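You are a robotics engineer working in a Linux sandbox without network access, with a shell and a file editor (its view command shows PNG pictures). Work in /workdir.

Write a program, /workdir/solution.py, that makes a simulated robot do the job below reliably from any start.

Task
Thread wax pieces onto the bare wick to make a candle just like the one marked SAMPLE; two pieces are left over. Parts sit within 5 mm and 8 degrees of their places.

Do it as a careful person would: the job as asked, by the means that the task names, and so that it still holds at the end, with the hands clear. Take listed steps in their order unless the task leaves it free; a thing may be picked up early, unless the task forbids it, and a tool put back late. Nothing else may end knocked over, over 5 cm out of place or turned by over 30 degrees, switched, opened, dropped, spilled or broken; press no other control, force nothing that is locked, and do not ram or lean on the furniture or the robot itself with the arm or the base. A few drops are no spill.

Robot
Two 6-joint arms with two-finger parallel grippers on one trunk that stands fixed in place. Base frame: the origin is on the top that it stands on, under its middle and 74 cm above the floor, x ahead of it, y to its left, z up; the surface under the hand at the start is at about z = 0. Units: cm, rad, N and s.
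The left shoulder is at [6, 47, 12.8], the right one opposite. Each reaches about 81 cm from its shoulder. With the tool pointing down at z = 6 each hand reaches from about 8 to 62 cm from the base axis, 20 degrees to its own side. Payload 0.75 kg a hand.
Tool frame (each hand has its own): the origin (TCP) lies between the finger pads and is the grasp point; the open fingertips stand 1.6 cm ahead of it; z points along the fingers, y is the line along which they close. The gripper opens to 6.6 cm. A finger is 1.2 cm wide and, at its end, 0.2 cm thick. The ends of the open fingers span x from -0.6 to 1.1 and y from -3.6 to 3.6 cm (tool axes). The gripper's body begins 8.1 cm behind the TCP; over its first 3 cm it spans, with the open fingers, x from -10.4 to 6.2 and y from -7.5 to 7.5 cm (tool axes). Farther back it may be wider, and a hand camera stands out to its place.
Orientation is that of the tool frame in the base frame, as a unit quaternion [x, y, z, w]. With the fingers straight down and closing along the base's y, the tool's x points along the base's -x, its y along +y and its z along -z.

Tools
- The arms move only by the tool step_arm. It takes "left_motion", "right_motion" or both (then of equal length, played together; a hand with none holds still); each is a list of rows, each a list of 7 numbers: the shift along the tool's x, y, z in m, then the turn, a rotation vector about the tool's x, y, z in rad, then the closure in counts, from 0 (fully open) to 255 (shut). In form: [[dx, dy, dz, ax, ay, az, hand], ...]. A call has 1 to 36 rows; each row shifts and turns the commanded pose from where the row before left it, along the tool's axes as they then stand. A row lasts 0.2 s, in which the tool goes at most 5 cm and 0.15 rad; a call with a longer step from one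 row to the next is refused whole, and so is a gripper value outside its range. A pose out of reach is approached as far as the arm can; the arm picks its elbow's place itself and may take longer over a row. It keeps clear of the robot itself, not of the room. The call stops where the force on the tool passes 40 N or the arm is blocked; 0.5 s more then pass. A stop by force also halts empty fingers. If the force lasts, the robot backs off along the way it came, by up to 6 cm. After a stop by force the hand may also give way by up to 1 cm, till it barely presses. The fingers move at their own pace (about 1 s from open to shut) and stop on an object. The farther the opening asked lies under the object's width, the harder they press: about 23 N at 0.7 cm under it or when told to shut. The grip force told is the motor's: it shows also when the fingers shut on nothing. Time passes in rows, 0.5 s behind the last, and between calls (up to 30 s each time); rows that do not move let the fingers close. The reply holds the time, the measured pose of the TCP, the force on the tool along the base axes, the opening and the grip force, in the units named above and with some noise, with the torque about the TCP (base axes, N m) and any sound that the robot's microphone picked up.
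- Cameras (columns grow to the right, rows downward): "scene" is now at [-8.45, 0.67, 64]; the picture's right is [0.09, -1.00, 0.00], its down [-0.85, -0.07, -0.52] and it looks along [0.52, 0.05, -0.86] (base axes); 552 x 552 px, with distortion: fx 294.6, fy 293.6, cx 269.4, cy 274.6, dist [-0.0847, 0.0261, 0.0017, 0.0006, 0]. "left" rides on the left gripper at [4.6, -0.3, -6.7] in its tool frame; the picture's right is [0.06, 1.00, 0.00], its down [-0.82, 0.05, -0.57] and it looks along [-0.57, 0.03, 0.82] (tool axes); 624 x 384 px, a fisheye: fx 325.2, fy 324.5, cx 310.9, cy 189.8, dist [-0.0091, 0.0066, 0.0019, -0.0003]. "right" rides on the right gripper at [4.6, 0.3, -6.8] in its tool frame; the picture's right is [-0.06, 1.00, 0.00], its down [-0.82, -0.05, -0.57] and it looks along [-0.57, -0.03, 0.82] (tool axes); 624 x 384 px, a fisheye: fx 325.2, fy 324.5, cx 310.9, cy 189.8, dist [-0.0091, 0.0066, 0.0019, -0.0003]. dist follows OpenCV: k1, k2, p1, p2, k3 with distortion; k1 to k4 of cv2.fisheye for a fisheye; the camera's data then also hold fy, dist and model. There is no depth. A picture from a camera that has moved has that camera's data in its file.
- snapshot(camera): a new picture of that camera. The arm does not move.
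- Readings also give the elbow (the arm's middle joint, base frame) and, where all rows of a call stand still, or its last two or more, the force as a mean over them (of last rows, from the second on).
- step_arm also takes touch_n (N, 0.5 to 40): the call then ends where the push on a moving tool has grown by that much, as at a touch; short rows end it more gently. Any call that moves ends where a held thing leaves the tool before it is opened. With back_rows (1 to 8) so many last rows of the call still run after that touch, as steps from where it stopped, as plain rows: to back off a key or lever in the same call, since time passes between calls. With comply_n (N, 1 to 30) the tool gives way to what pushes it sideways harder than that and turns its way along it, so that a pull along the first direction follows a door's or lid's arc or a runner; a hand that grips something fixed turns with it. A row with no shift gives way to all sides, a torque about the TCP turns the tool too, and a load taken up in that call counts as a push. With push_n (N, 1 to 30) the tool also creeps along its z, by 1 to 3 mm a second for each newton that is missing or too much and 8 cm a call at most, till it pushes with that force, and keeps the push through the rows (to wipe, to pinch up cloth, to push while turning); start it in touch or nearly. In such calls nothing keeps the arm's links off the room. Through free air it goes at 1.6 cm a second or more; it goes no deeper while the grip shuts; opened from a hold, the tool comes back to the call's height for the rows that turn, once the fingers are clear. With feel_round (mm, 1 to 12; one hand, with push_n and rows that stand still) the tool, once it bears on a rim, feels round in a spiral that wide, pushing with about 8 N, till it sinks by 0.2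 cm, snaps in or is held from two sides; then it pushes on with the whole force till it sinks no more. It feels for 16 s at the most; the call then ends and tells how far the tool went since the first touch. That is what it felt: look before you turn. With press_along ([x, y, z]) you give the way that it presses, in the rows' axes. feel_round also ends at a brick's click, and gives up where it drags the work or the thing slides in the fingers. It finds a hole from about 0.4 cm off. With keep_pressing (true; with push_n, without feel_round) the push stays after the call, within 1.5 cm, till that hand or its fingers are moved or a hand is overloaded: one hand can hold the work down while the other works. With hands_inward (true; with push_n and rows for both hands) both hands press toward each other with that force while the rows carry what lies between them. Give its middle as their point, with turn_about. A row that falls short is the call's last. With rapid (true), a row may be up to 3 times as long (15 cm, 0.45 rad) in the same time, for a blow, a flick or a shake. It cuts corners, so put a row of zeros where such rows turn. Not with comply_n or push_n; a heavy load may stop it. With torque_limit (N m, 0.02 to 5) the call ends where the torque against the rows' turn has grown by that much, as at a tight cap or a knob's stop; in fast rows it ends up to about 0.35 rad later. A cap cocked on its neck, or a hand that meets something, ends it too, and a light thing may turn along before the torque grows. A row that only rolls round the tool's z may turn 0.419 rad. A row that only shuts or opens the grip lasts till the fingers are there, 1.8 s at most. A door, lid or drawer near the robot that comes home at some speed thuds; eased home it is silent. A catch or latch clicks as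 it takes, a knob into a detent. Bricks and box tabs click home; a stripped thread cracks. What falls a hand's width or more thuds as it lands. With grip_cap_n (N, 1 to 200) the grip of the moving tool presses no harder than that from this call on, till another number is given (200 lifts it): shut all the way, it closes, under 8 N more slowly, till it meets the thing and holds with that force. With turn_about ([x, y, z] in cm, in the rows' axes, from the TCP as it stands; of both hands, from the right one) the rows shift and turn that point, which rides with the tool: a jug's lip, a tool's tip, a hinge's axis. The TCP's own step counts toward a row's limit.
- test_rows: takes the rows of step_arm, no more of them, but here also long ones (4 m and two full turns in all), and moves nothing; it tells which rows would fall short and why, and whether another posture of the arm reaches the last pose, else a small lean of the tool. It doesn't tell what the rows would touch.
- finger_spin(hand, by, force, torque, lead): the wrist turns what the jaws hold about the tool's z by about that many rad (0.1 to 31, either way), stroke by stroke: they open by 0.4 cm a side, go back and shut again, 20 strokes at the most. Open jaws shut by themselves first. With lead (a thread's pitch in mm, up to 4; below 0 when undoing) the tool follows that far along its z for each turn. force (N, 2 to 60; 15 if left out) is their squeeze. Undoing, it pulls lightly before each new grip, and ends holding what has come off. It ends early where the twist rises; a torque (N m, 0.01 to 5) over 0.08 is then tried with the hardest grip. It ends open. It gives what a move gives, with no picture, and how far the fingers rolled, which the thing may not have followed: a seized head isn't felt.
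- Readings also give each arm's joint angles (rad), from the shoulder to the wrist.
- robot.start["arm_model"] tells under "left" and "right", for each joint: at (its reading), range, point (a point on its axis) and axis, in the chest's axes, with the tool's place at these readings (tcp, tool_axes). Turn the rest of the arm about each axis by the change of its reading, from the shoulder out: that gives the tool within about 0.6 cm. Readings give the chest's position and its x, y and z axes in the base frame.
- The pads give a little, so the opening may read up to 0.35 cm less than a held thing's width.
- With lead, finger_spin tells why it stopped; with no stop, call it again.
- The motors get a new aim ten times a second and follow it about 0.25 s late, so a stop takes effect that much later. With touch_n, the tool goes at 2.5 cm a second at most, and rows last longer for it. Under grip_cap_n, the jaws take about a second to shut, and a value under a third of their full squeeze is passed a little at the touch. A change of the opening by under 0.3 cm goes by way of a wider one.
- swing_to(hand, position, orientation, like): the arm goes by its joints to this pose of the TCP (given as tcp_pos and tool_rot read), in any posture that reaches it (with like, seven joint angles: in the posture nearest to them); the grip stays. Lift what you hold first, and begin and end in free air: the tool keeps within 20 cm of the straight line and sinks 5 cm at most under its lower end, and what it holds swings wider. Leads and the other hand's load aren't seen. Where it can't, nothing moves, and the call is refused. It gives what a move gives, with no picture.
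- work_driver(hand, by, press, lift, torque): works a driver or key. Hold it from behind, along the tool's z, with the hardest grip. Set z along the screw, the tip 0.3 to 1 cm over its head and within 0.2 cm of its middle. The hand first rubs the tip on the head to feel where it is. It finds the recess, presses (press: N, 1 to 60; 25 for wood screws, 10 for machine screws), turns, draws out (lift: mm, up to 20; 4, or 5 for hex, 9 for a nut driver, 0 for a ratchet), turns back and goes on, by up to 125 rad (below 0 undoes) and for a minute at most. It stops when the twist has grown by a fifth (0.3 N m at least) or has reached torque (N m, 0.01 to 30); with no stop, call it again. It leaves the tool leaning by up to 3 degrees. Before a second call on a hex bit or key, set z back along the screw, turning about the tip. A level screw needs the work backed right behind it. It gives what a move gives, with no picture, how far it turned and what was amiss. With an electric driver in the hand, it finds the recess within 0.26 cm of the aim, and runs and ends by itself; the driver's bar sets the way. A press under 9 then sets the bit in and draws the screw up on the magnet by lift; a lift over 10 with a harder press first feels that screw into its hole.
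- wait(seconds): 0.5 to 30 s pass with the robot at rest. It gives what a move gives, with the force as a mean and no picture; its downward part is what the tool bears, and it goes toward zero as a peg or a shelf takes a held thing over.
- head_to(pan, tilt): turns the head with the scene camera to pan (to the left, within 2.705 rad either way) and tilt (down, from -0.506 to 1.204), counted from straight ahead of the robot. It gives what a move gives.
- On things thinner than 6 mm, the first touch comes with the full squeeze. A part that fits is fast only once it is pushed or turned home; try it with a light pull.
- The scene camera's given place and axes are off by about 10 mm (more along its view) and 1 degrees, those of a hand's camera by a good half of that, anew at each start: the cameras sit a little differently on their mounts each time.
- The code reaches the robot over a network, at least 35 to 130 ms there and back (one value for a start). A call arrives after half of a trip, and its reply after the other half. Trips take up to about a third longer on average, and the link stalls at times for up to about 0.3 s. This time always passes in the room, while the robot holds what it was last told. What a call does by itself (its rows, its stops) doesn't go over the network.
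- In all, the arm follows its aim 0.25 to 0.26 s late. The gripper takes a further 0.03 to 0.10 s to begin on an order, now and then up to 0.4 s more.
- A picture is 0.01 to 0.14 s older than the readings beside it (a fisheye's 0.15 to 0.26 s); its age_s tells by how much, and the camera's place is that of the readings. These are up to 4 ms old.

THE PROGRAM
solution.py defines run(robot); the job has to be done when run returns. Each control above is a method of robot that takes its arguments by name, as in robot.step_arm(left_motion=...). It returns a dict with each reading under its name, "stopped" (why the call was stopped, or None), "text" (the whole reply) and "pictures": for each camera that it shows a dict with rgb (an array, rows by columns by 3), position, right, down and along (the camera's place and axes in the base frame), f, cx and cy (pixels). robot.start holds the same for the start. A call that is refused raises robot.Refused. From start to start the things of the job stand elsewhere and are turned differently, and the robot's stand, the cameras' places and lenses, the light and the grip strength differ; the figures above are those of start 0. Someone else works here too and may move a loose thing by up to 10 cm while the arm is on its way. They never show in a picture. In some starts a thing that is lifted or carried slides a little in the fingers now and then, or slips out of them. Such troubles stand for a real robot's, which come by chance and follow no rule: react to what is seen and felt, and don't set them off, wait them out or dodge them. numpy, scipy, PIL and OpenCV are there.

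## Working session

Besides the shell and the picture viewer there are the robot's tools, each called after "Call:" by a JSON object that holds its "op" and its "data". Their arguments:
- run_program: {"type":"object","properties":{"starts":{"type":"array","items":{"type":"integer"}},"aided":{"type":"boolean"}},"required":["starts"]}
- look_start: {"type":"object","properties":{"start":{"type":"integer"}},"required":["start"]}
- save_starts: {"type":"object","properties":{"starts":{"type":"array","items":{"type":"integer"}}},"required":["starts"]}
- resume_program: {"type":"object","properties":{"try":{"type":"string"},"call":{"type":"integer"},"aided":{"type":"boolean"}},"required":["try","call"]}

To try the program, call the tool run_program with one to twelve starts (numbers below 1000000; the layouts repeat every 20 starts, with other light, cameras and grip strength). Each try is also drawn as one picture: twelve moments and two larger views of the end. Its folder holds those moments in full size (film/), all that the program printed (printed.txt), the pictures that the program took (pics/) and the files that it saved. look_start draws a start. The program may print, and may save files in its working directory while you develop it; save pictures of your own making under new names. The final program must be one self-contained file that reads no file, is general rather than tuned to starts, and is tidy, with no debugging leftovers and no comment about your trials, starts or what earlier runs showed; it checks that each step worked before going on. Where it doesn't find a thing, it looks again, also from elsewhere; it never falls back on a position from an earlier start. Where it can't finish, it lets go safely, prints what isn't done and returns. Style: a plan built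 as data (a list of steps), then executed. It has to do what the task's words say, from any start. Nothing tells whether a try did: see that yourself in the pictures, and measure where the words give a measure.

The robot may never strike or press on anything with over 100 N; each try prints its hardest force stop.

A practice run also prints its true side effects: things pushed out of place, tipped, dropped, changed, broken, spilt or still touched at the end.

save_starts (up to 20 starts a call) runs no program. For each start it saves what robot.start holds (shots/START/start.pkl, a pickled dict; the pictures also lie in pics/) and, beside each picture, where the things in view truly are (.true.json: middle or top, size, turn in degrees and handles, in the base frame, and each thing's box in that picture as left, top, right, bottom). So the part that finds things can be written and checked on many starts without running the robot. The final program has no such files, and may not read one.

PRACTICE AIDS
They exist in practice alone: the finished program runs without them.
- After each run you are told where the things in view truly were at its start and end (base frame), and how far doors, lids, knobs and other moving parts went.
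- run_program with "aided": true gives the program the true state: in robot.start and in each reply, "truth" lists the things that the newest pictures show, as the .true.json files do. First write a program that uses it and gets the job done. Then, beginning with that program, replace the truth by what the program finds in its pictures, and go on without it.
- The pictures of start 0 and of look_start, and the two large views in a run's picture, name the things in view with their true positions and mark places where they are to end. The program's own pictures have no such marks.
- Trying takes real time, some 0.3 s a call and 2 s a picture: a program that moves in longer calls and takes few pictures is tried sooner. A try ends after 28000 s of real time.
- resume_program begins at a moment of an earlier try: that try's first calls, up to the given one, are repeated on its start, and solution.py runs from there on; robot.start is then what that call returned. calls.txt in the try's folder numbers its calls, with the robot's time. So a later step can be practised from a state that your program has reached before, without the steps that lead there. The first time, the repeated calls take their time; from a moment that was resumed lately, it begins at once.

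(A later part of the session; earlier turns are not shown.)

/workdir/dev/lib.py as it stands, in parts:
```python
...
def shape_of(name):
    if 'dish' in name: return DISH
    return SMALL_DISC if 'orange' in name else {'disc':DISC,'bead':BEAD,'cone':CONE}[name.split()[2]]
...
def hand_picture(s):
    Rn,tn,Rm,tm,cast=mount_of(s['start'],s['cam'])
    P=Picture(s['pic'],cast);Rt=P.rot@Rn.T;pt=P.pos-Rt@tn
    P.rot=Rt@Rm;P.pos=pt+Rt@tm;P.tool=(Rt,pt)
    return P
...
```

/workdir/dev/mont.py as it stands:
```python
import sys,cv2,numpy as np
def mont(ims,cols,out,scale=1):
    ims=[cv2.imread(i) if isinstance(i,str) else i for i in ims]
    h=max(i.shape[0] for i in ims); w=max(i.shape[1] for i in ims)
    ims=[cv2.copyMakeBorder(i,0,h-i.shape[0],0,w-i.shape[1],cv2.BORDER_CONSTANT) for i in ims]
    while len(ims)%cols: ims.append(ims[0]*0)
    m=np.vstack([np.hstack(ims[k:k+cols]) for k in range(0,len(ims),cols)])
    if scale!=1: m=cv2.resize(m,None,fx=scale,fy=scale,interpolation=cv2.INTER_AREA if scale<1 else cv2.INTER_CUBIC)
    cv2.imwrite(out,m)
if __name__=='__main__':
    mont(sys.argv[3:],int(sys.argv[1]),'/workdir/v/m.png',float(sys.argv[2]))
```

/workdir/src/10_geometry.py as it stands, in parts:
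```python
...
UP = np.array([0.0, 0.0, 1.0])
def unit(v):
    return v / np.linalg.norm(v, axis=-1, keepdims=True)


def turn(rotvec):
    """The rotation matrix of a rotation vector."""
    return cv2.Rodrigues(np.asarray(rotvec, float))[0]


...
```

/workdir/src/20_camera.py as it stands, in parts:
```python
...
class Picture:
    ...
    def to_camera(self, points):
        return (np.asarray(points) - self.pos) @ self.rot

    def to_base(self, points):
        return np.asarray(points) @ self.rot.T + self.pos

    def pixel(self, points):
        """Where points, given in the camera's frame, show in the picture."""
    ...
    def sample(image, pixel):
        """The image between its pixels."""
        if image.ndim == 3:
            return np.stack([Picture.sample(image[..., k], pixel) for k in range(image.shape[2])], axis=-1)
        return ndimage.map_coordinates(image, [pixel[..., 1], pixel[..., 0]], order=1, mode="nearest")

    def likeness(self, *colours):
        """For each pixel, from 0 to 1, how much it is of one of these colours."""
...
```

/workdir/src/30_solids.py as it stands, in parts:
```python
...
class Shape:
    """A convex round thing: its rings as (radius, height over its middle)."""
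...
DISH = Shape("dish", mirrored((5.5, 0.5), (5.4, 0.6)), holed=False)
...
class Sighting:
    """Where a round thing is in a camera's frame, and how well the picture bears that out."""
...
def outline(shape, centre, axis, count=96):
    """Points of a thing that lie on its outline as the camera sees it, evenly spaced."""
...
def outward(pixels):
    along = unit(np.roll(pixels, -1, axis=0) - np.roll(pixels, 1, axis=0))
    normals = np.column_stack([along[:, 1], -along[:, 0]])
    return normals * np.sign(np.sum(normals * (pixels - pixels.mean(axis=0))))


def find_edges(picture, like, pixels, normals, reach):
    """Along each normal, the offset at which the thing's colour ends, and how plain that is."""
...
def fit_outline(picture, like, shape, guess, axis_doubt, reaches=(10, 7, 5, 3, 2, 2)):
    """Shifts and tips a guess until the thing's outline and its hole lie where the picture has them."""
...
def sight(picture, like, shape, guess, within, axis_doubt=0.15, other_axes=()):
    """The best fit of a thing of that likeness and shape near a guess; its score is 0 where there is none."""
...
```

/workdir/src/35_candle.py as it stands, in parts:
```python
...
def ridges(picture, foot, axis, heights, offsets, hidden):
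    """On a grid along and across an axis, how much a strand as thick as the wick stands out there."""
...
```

```bash
cd /workdir && cut -c1-200 runs/006_start0/notes.txt | head -90; echo; tail -32 runs/006_start1/notes.txt | head -18| cut -c1-200
```

```text
   0   travel left [32. 42. 28.] gap 16.97 1
   1   travel right [ 32. -42.  28.] gap 18.70 1
   3 survey [29.48  5.6   1.05] [47.3  -7.98  1.05] ['blue disc [10.02  2.65]', 'green disc [10.87 29.  ]', 'green bead [ 20.21 -22.54]', 'orange small disc [31.46 -8.89]', 'pink disc [43.42 35.47]', 
   3   travel left [21.59 19.52 23.5 ] gap 16.05 1
   5   dish 0.94 0.98 [28.3   5.57  0.72] [0.04 0.03 1.  ]
   5   travel left [32. 42. 28.] gap 16.22 1
   6   travel right [ 35.   -18.81  15.5 ] gap 12.35 1
   8   read right ['blue disc', 'white bead', 'pink disc', 'yellow bead', 'green disc', 'purple bead', 'orange small disc', 'red cone'] 0.85
   8   travel right [ 39.37 -21.96  15.5 ] gap 12.35 1
  10   read right ['blue disc', 'white bead', 'pink disc', 'yellow bead', 'green disc', 'purple bead', 'orange small disc', 'red cone'] 0.84
  10 == blue disc
  10   travel right [ 32. -42.  28.] gap 12.35 1
  12 survey [28.3   5.57  1.05] [46.06 -8.    1.05] ['blue disc [8.85 2.62]', 'green disc [ 9.69 28.97]', 'green bead [ 19.04 -22.56]', 'orange small disc [30.28 -8.92]', 'pink disc [42.24 35.44]', 'p
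  12   grasp choice left cost 5.67 swing -45.00
  12   travel left [13.51  7.92 10.48] gap 5.15 1
  14   piece 0.99 0.94 1.00 [9.91 2.42 1.26] [ 0.06 -0.    1.  ]
  14   grasp choice left cost 2.84 swing -46.35
  16   piece 0.97 0.93 1.00 [10.14  2.53  1.34] [ 0.05 -0.01  1.  ]
  17   come down 0 [ 0.06 -0.18  0.32] lag [-4.46  5.13  6.79 15.63  1.48 -6.38]
  18   come down 1 [ 0.06  0.05 -0.09] lag [-4.08  3.81  7.35 18.88  0.42 -9.44]
  20   piece 0.94 0.92 1.00 [10.41  2.6   1.3 ] [ 0.05 -0.01  1.  ]
  20   miss 0.36 -0.15 0.18
  22   come down 0 [-0.09 -0.05  0.01] lag [ -6.28   3.53   8.47  20.9    0.76 -11.17]
  24   piece 0.90 0.92 1.00 [10.33  2.72  1.31] [ 0.05 -0.01  1.  ]
  24   miss 0.36 0.11 -0.02
  26   come down 0 [ 0.03  0.13 -0.06] lag [-4.48  5.72  2.68 16.33  4.28 -7.21]
  28   piece 0.91 0.92 1.00 [10.33  2.74  1.3 ] [ 0.06 -0.01  1.  ]
  28   miss 0.15 -0.08 0.11
  31   held 0.89 0.94 1.00 [0.6  0.01 1.09] [-0.42  0.   -0.91] 5.31
  31   travel left [28.33  5.49 24.34] gap 3.14 1
  32   travel right [19.59 -7.85 23.5 ] gap 5.88 1
  34   held 0.92 0.94 1.00 [0.62 0.02 1.07] [-0.43 -0.01 -0.9 ] 5.31
  35   dish 0.96 0.98 [29.93  6.65  2.17] [-0.05 -0.04  1.  ]
  35   measure 0.75 0.66 wick 0.72 0.75 rough [-1.94 -1.35  3.69] aside [-1.25 -0.46] gap 3.38 tilt [-3.59 -1.4 ]
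  36   come down 0 [-0.14 -0.22 -0.65] lag [ -9.27 -15.89   4.51  11.93  -5.82  -6.74]
  37   come down 0 [-0.13  0.18  1.04] lag [-8.34 11.4  -4.71  7.96  5.27 -5.44]
  38   come down 1 [0.04 0.03 0.1 ] lag [-7.69 10.9  -1.36  8.68  1.13 -1.03]
  39   held 0.66 0.94 1.00 [ 0.59 -0.    1.09] [-0.44 -0.02 -0.9 ] 5.31
  40   dish 0.96 0.98 [29.91  6.65  2.14] [-0.05 -0.04  1.  ]
  40   measure 0.81 0.65 wick 0.74 0.77 rough [0.54 0.63 0.48] aside [ 0.07 -0.06] gap 0.79 tilt [ 2.63 -0.27]
  42   held 0.71 0.94 1.00 [ 0.61 -0.01  1.07] [-0.44 -0.02 -0.9 ] 5.31
  43   dish 0.98 0.98 [29.93  6.66  2.13] [-0.05 -0.05  1.  ]
  43   measure 0.81 0.64 wick 0.73 0.84 rough [ 0.61  0.68 -1.35] aside [ 0.06 -0.07] gap -0.95 tilt [ 3.45 -0.75]
  45   held 0.67 0.91 1.00 [ 0.68 -0.02  0.95] [-0.45  0.01 -0.89] 5.31
  48   dish 0.95 0.70 [29.93  6.64  2.17] [-0.06 -0.04  1.  ]
  48   top 1.00 0.95 [ 0.34  0.43 -0.49]
  48 == white bead
  48   travel right [ 32. -42.  28.] gap 8.04 1
  49   travel left [32. 42. 28.] gap 6.49 1
  51 survey [29.93  6.66  0.6 ] [46.06 -8.    1.05] ['green disc [ 9.68 28.97]', 'green bead [ 19.04 -22.57]', 'orange small disc [30.28 -8.92]', 'pink disc [42.23 35.44]', 'purple bead [ 24.63 -33.82
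  51   grasp choice left cost 3.46 swing 45.00
  51   travel left [22.33 31.58 10.38] gap 5.33 1
  53   piece 0.93 0.98 1.00 [29.35 33.52  1.43] [0.07 0.   1.  ]
  53   grasp choice left cost 2.76 swing 44.47
  55   piece 0.96 0.98 1.00 [29.5  33.14  1.7 ] [0.06 0.   1.  ]
  56   come down 0 [-0.01 -0.47  0.29] lag [-11.47   7.7    3.06  -0.8    4.19  -4.41]
  57   come down 1 [0.05 0.02 0.07] lag [-9.69  9.59  3.11 -1.36  5.02  3.7 ]
  59   piece 0.80 0.96 1.00 [29.82 33.1   1.86] [0.06 0.01 1.  ]
  59   miss -0.21 0.09 -0.20
  62   held 0.79 0.93 1.00 [0.31 0.02 0.9 ] [-0.43 -0.01 -0.9 ] 4.30
  62   travel left [29.86  6.75 23.94] gap 5.28 1
  63   travel right [23.41 -7.95 23.5 ] gap 5.84 1
  65   held 0.73 0.90 1.00 [0.28 0.02 0.92] [-0.45  0.01 -0.89] 4.30
  66   dish 0.94 0.97 [30.22  6.24  1.76] [-0.05 -0.03  1.  ]
  66   measure 0.60 0.72 wick 0.57 0.69 rough [-0.19 -0.27  4.14] aside [0.61 1.28] gap 3.67 tilt [-1.63  4.35]
  67   come down 0 [-0.44 -0.5  -0.72] lag [-15.33 -16.6    1.45   6.1    2.36  -5.4 ]
  68   come down 0 [0.1  0.1  0.04] lag [-12.26 -18.73   6.32   3.35  -4.92   2.2 ]
  69   come down 1 [-0.08  0.03  0.04] lag [-13.39 -18.77   7.69   4.1   -8.7    0.7 ]
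  70   held 0.79 0.93 1.00 [0.28 0.02 0.93] [-0.44  0.01 -0.9 ] 4.30
  71   dish 0.94 0.97 [30.2   6.2   1.84] [-0.05 -0.03  1.  ]
  71   measure 0.73 0.77 wick 0.58 0.79 rough [-0.    0.08  0.64] aside [-0.18 -0.45] gap 0.87 tilt [-0.13 -9.54]
  72   come down 0 [0.03 0.21 0.76] lag [-11.81   2.14  -0.34   7.44   1.4   -9.04]
  73   come down 1 [-0.04 -0.03  0.29] lag [-15.23   6.05   2.63  13.77   0.5  -15.77]
  74   come down 2 [ 0.03 -0.03  0.05] lag [-14.13   5.29   4.71  11.2   -0.83 -14.19]
  75   held 0.76 0.91 1.00 [0.3  0.02 0.9 ] [-0.45  0.01 -0.9 ] 4.30
  76   dish 0.94 0.96 [30.22  6.24  1.78] [-0.05 -0.03  1.  ]
  76   measure 0.72 0.77 wick 0.59 0.69 rough [0.44 0.87 0.38] aside [ 0.   -0.05] gap 0.80 tilt [ 0.51 -0.11]
  78   held 0.68 0.91 1.00 [0.31 0.02 0.89] [-0.45  0.01 -0.89] 4.30
  79   dish 0.95 0.96 [30.23  6.24  1.78] [-0.05 -0.03  1.  ]
  79   measure 0.73 0.79 wick 0.58 0.72 rough [ 0.55  1.14 -1.72] aside [ 0.01 -0.07] gap -1.07 tilt [-0.77  1.73]
  81   held 0.60 0.90 1.00 [0.38 0.04 0.77] [-0.44 -0.04 -0.9 ] 4.30
  84   dish 0.95 0.97 [30.2   6.23  1.76] [-0.05 -0.03  1.  ]
  84   top 0.85 0.95 [-0.05 -0.18  0.29]
  84 == pink disc
  84   travel right [ 32. -42.  28.] gap 5.73 1
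  85   travel left [32. 42. 28.] gap 6.75 1
  87 survey [30.23  6.24  0.6 ] [46.06 -8.    1.05] ['green disc [ 9.68 28.97]', 'green bead [ 19.04 -22.56]', 'orange small disc [30.28 -8.92]', 'pink disc [42.24 35.44]', 'purple bead [ 24.64 -33.82
  87   grasp choice left cost 2.11 swing 30.00
  87   travel left [35.34 33.94 10.48] gap 15.06 1
  89   piece 0.98 0.94 1.00 [43.35 35.99  0.04] [0.03 0.02 1.  ]

  34   dish 0.90 0.98 [27.5  -8.43  1.41] [-0.05  0.03  1.  ]
  34   measure 0.81 0.66 wick 0.69 0.80 rough [ 0.38 -0.94  0.13] aside [0.08 0.08] gap 0.50 tilt [ 1.31 -0.07]
  36   held 0.98 0.98 1.00 [ 0.39 -0.01  1.08] [-0.43  0.   -0.9 ] 5.31
  37   dish 0.94 0.98 [27.51 -8.45  1.39] [-0.04  0.02  1.  ]
  37   measure 0.80 0.65 wick 0.70 0.79 rough [ 0.47 -0.9  -1.38] aside [0.04 0.1 ] gap -0.93 tilt [ 0.9  -0.25]
  39   held 0.47 0.91 1.00 [ 0.58 -0.16  0.74] [-0.46 -0.04 -0.89] 5.31
  42   dish 0.94 0.70 [27.53 -8.46  1.37] [-0.05  0.03  1.  ]
  42   top 0.99 0.95 [ 0.21 -0.53 -0.4 ]
  42 == white bead
  42   travel left [32. 42. 28.] gap 6.38 1
  43   travel right [ 32. -42.  28.] gap 6.99 1
  45 survey [27.51 -8.45  0.6 ] [ 41.72 -12.85   1.05] ['green disc [23.27 37.17]', 'green bead [ 14.37 -32.73]', 'orange small disc [ 39.49 -36.11]', 'pink disc [38.94 10.49]', 'purple bead [ 14.37 -
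  45   grasp choice left cost inf swing -135.00
  45 TROUBLE no hand gets at the white bead
  45 == white bead
  46 survey [27.51 -8.45  0.6 ] [ 41.72 -12.85   1.05] ['green disc [23.27 37.16]', 'green bead [ 14.37 -32.73]', 'orange small disc [ 39.5  -36.11]', 'pink disc [38.94 10.49]', 'purple bead [ 14.37 -
  46   grasp choice left cost inf swing -135.00
  46 TROUBLE no hand gets at the white bead
```

View /workdir/runs/006_start0/film.png

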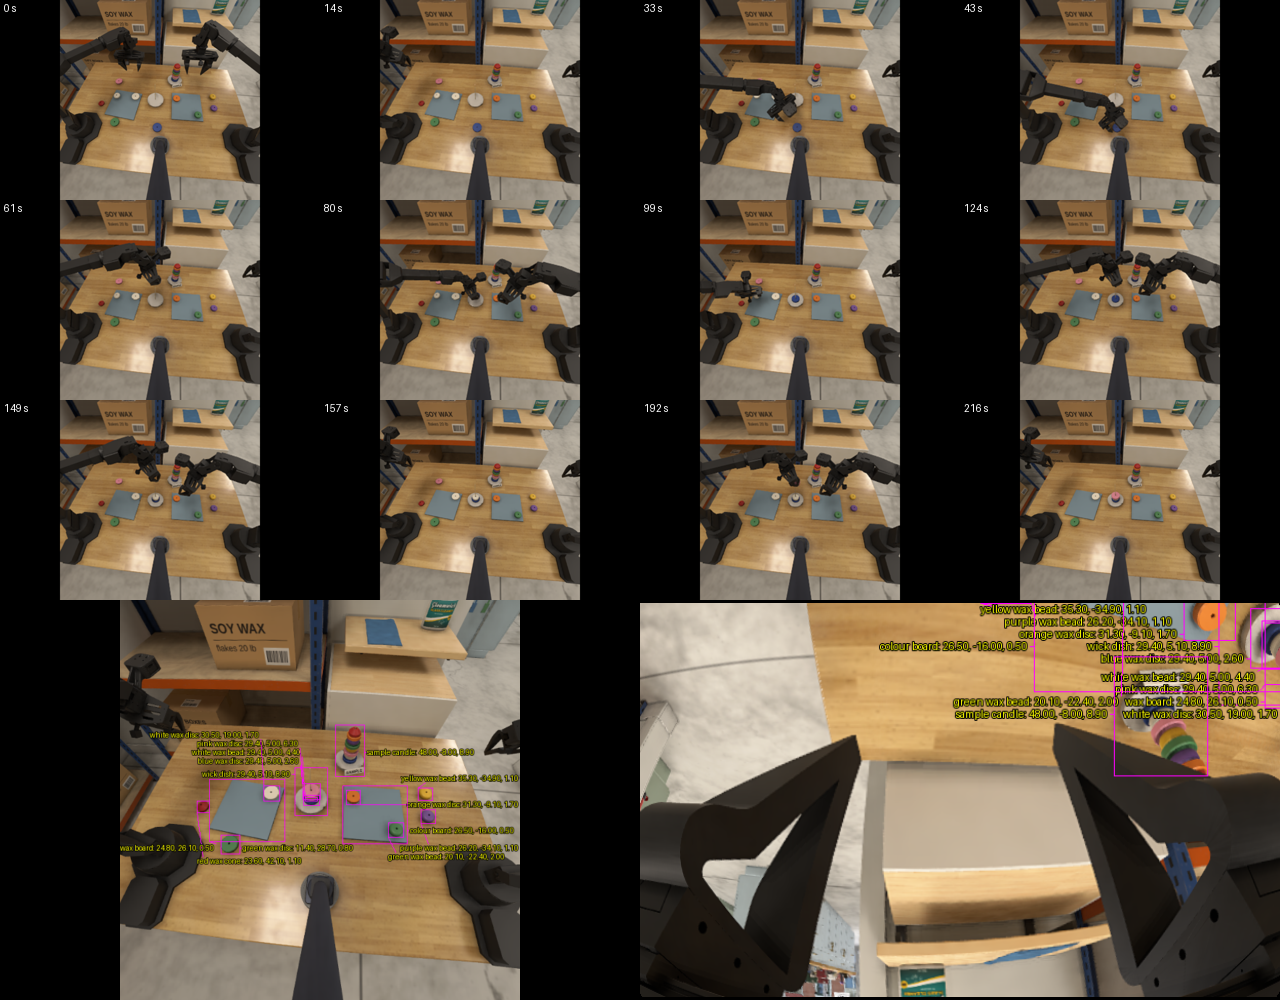

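```bash
cd /workdir/dev && cat > logs.py <<'E'
import pickle,numpy as np,cv2,glob,sys,json
from mont import mont
def load(run):
    """list of dict(note, pic, cam, truth, state) for each snapshot"""
    log=pickle.load(open(f'/workdir/runs/{run}/log.pkl','rb'))
    out=[];note={};state=log[0][2];n=0
    for name,kw,r in log[1:]:
        if name=='note':
            note=kw
            if out and out[-1]['call']==n and 'text' in kw: out[-1]['after'].append(kw['text'].strip())
            continue
        n+=1
        if name=='snapshot':
            out.append(dict(note=note,call=n,after=[],cam=kw['camera'],pic=r['pictures'][kw['camera']],truth={o['name']:o for o in r.get('truth',[])},state=state,start=log[0][2],run=run))
        elif r is not None and 'left_tcp_pos' in r: state=r
    return out
def calls(run): return [e for e in pickle.load(open(f'/workdir/runs/{run}/log.pkl','rb')) if e[0]!='note']
def bgr(s): return np.ascontiguousarray(s['pic']['rgb'][:,:,::-1])
def truth_of(start,cam='scene'):
    T={}
    for f in glob.glob(f'/workdir/shots/{start}/pics/*.true.json'):
        d=json.load(open(f))
        for o in (d if isinstance(d,list) else d.get('things',d.get('truth',[]))): T[o['name']]=o
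    return T
E
cat > show.py <<'E'
from logs import *
run=sys.argv[1];L={s['call']:s for s in load(run)};ims=[]
for c in sys.argv[4:]:
    im=bgr(L[int(c)]);cv2.putText(im,c+' '+L[int(c)]['cam'],(3,im.shape[0]-6),0,.6,(255,255,255),2);ims.append(im)
mont(ims,int(sys.argv[2]),'/workdir/v/m.png',float(sys.argv[3]))
E
cat > t14.py <<'E'
from logs import *; from lib import *
L={s['call']:s for s in load('006_start0')}
ims=[bgr(L[c]) for c in (14,39,40,45)]
ims.append(cv2.resize(bgr(L[48])[0:128,206:414],None,fx=3,fy=3,interpolation=cv2.INTER_CUBIC))
S=load('005_start2');s=[x for x in S if x['note']['what']=='wick'][0];P=hand_picture(s);im=bgr(s)
def ring(c,r,col):
    for a in np.linspace(0,6.28,40): cv2.circle(im,tuple(P.pixel(P.to_camera(np.array(c)+[r*np.cos(a),r*np.sin(a),0])).astype(int)),1,col,-1)
ring((-1,0,0),5.5,(0,255,0));ring((-1,0,12),5.5,(0,255,255));ring((-1,0,20),3,(0,0,255))
ims.append(im)
mont(ims,2,'/workdir/v/m.png',1.2)
for k in (0,2,8,12):
    st=pickle.load(open(f'/workdir/shots/{k}/start.pkl','rb'));print(st['pictures']['scene']['position'])
E
python3 t14.py
```

```text
[-8.45  0.67 64.  ]
[-9.22 -0.09 63.29]
[-8.94  1.16 63.6 ]
[-9.16  0.88 63.38]
```

View /workdir/v/m.png

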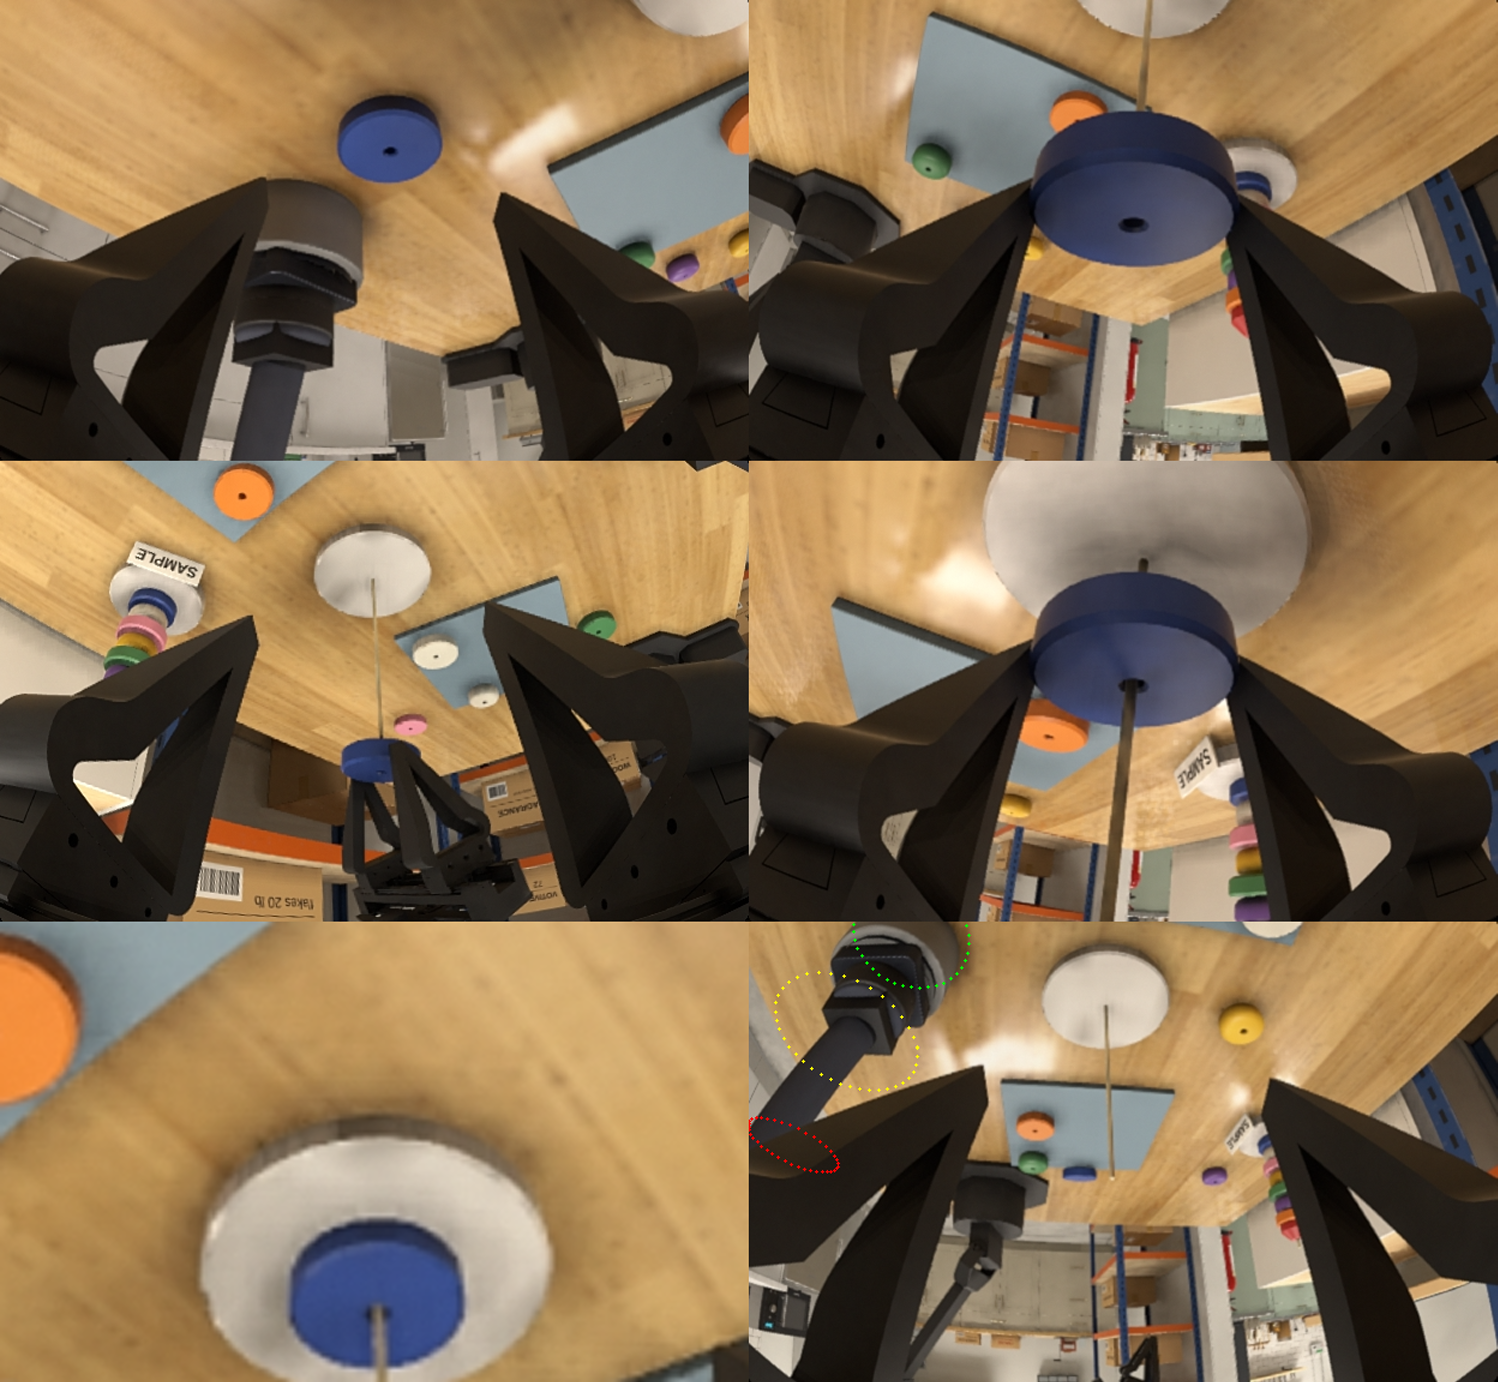

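```bash
cd /workdir/dev && cat > t15.py <<'E'
from logs import *; from lib import *
from scipy.optimize import least_squares
ims=[]
for r in ('005_start0','005_start2','005_start8','005_start12'):
    L=load(r)
    for s in [x for x in L if x['note']['what']=='wick'][::2]:
        P=hand_picture(s);T=s['truth'];obs=[]
        for n,o in T.items():
            if n.split()[1]!='wax': continue
            sh=shape_of(n);f=sight(P,P.likeness(n.split()[0]),sh,Sighting(P.to_camera(o['centre']),UP@P.rot),3,.05)
            if f.score>.7 and o['tilt']==0: obs.append((np.r_[o['centre'][:2],o['foot_top_z'][0]+sh.height/2],f.centre))
        D=np.array(T['wick dish']['centre']);d=sight(P,P.likeness('white'),DISH,Sighting(P.to_camera([*D[:2],.6]),UP@P.rot),3,.05)
        if len(obs)<3: continue
        p0,R0=P.pos.copy(),P.rot.copy()
        def res(x):
            P.pos=p0+x[:3];P.rot=turn(x[3:])@R0
            return np.r_[np.concatenate([np.r_[(P.pixel(P.to_camera(a))-P.pixel(b))/.7,(np.linalg.norm(P.to_camera(a))/np.linalg.norm(b)-1)/.02] for a,b in obs]),x[:3]/1,x[3:]/.05,(P.to_base(d.centre)-D)[:2]/.15]
        x=least_squares(res,np.zeros(6));res(x.x)
        print(r,s['cam'],len(obs),'cost %.1f'%x.cost,'dish',P.to_base(d.centre)-[*D[:2],0],'axis toward cam %.3f'%((P.rot@d.axis)@unit((P.pos-D)*[1,1,0])))
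        foot=P.to_camera([*D[:2],0]);up=UP@P.rot;side=unit(np.cross(up,foot))
        h=np.arange(19,-8,-.04);o=np.arange(-2,2,.04)
        st=P.sample(P.rgb,P.pixel(foot+h[:,None,None]*up+o[None,:,None]*side))[:,:,::-1].clip(0,255).astype(np.uint8).copy()
        for z in (17.9,1.85,1.2): cv2.line(st,(0,int((19-z)/.04)),(30,int((19-z)/.04)),(0,0,255))
        fr=unit((P.pos-D)*[1,1,0])
        for z in (0,.6,1.2,1.85):
            ray=P.to_base(P.to_camera(np.r_[D[:2],z]+5.5*fr))-P.pos;k=np.linalg.norm((D-P.pos)[:2])/np.linalg.norm(ray[:2]);zz=P.pos[2]+k*ray[2]
            cv2.line(st,(0,int((19-zz)/.04)),(30,int((19-zz)/.04)),(255,0,0))
        ims.append(st)
mont([np.hstack(ims)],1,'/workdir/v/m.png',1.4)
E
python3 t15.py
```

```text
005_start2 right 4 cost 12.8 dish [-0.05 -0.14  1.18] axis toward cam 0.020
005_start12 left 3 cost 11.1 dish [-0.12  0.01  1.08] axis toward cam 0.029
```

View /workdir/v/m.png

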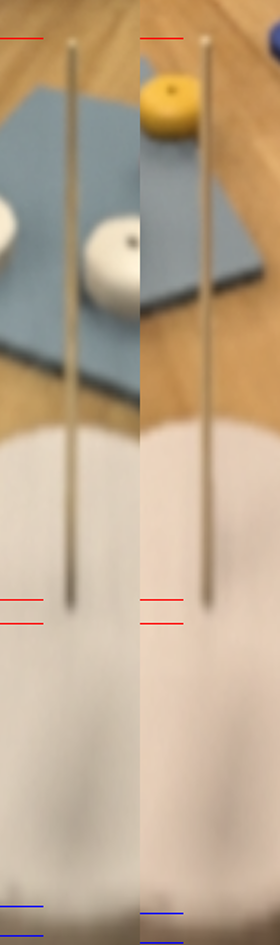

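```bash
cd /workdir/dev && cat > t16.py <<'E'
from logs import *; from lib import *
items=[]
for r in ('005_start0','005_start2','005_start8','005_start12'):
    L=load(r)
    for s in [x for x in L if x['note']['what']=='wick'][::2]:
        P=hand_picture(s);D=np.array(L[0]['truth']['wick dish']['centre'])
        d=sight(P,P.likeness('white'),DISH,Sighting(P.to_camera([*D[:2],.6]),UP@P.rot),3,.05);items.append((P,d))
for top,bot,h in((5.5,5.5,1.2),(5.5,5.5,1.5),(5.5,5.5,1.8),(5.5,5.3,1.8),(5.5,5.1,1.8),(5.5,4.9,1.8),(5.5,4.6,1.8)):
  for ch in (0,.1,.2):
    sh=Shape('d',((top-ch,h/2),(top,h/2-ch),(bot,-h/2)),False);o=[]
    for P,d in items:
        like=P.likeness('white');f=fit_outline(P,like,sh,Sighting(d.centre,UP@P.rot),.5,(5,3,2,2,2))
        px=P.pixel(outline(sh,f.centre,f.axis));e,m=find_edges(P,like,px,outward(px),2)
        hs=np.arange(-1,19,.05);rs=ridges(P,f.centre+f.axis*h/2,f.axis,hs,np.arange(-.3,.31,.03),np.zeros(like.shape))[0].max(1)
        c=np.cumsum(rs-.55*np.median(rs));lo=hs[np.argmin(c[:60])];hi=hs[np.argmax(c)]
        o.append(((np.sum(m*np.minimum(e**2,1))/m.sum())**.5,(P.rot@f.axis)@unit((P.pos-P.to_base(f.centre))*[1,1,0])*57.3,lo,hi))
    print(top,bot,h,ch,np.mean(o,0),np.std(o,0))
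E
python3 t16.py
```

```text
5.5 5.5 1.2 0 [ 0.34  1.21 -0.16 16.54] [0.02 0.89 0.04 0.16]
5.5 5.5 1.2 0.1 [ 0.34  1.67 -0.21 16.53] [0.02 0.91 0.04 0.15]
5.5 5.5 1.2 0.2 [ 0.34  2.13 -0.26 16.51] [0.03 0.91 0.04 0.15]
5.5 5.5 1.5 0 [ 0.35 -0.15 -0.31 16.33] [0.02 0.93 0.04 0.15]
5.5 5.5 1.5 0.1 [ 0.34  0.26 -0.36 16.29] [0.02 0.92 0.04 0.15]
5.5 5.5 1.5 0.2 [ 0.34  0.71 -0.41 16.26] [0.02 0.91 0.04 0.14]
5.5 5.5 1.8 0 [ 0.41 -1.37 -0.46 16.17] [0.03 0.98 0.04 0.13]
5.5 5.5 1.8 0.1 [ 0.38 -1.06 -0.51 16.08] [0.02 0.99 0.04 0.16]
5.5 5.5 1.8 0.2 [ 0.36 -0.69 -0.56 16.05] [0.02 0.98 0.04 0.16]
5.5 5.3 1.8 0 [ 0.4  -0.02 -0.27 16.31] [0.03 0.97 0.03 0.16]
5.5 5.3 1.8 0.1 [ 0.38  0.43 -0.31 16.29] [0.03 0.98 0.03 0.16]
5.5 5.3 1.8 0.2 [ 0.37  0.92 -0.36 16.28] [0.03 0.99 0.03 0.18]
5.5 5.1 1.8 0 [ 0.41  1.78 -0.08 16.61] [0.03 1.   0.05 0.19]
5.5 5.1 1.8 0.1 [ 0.42  2.23 -0.14 16.63] [0.03 1.01 0.05 0.21]
5.5 5.1 1.8 0.2 [ 0.44  2.65 -0.19 16.65] [0.03 0.98 0.05 0.3 ]
5.5 4.9 1.8 0 [ 0.47  2.64  0.01 16.79] [0.02 1.04 0.08 0.1 ]
5.5 4.9 1.8 0.1 [ 0.44  2.9  -0.07 16.74] [0.08 1.24 0.12 0.12]
5.5 4.9 1.8 0.2 [ 0.41  2.73 -0.17 16.89] [0.1  1.49 0.14 0.8 ]
5.5 4.6 1.8 0 [ 0.31  1.35 -0.12 16.54] [0.03 0.92 0.05 0.12]
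5.5 4.6 1.8 0.1 [ 0.3   1.27 -0.22 16.44] [0.03 0.91 0.05 0.12]
5.5 4.6 1.8 0.2 [ 0.28  1.19 -0.34 16.29] [0.03 0.89 0.04 0.12]
```

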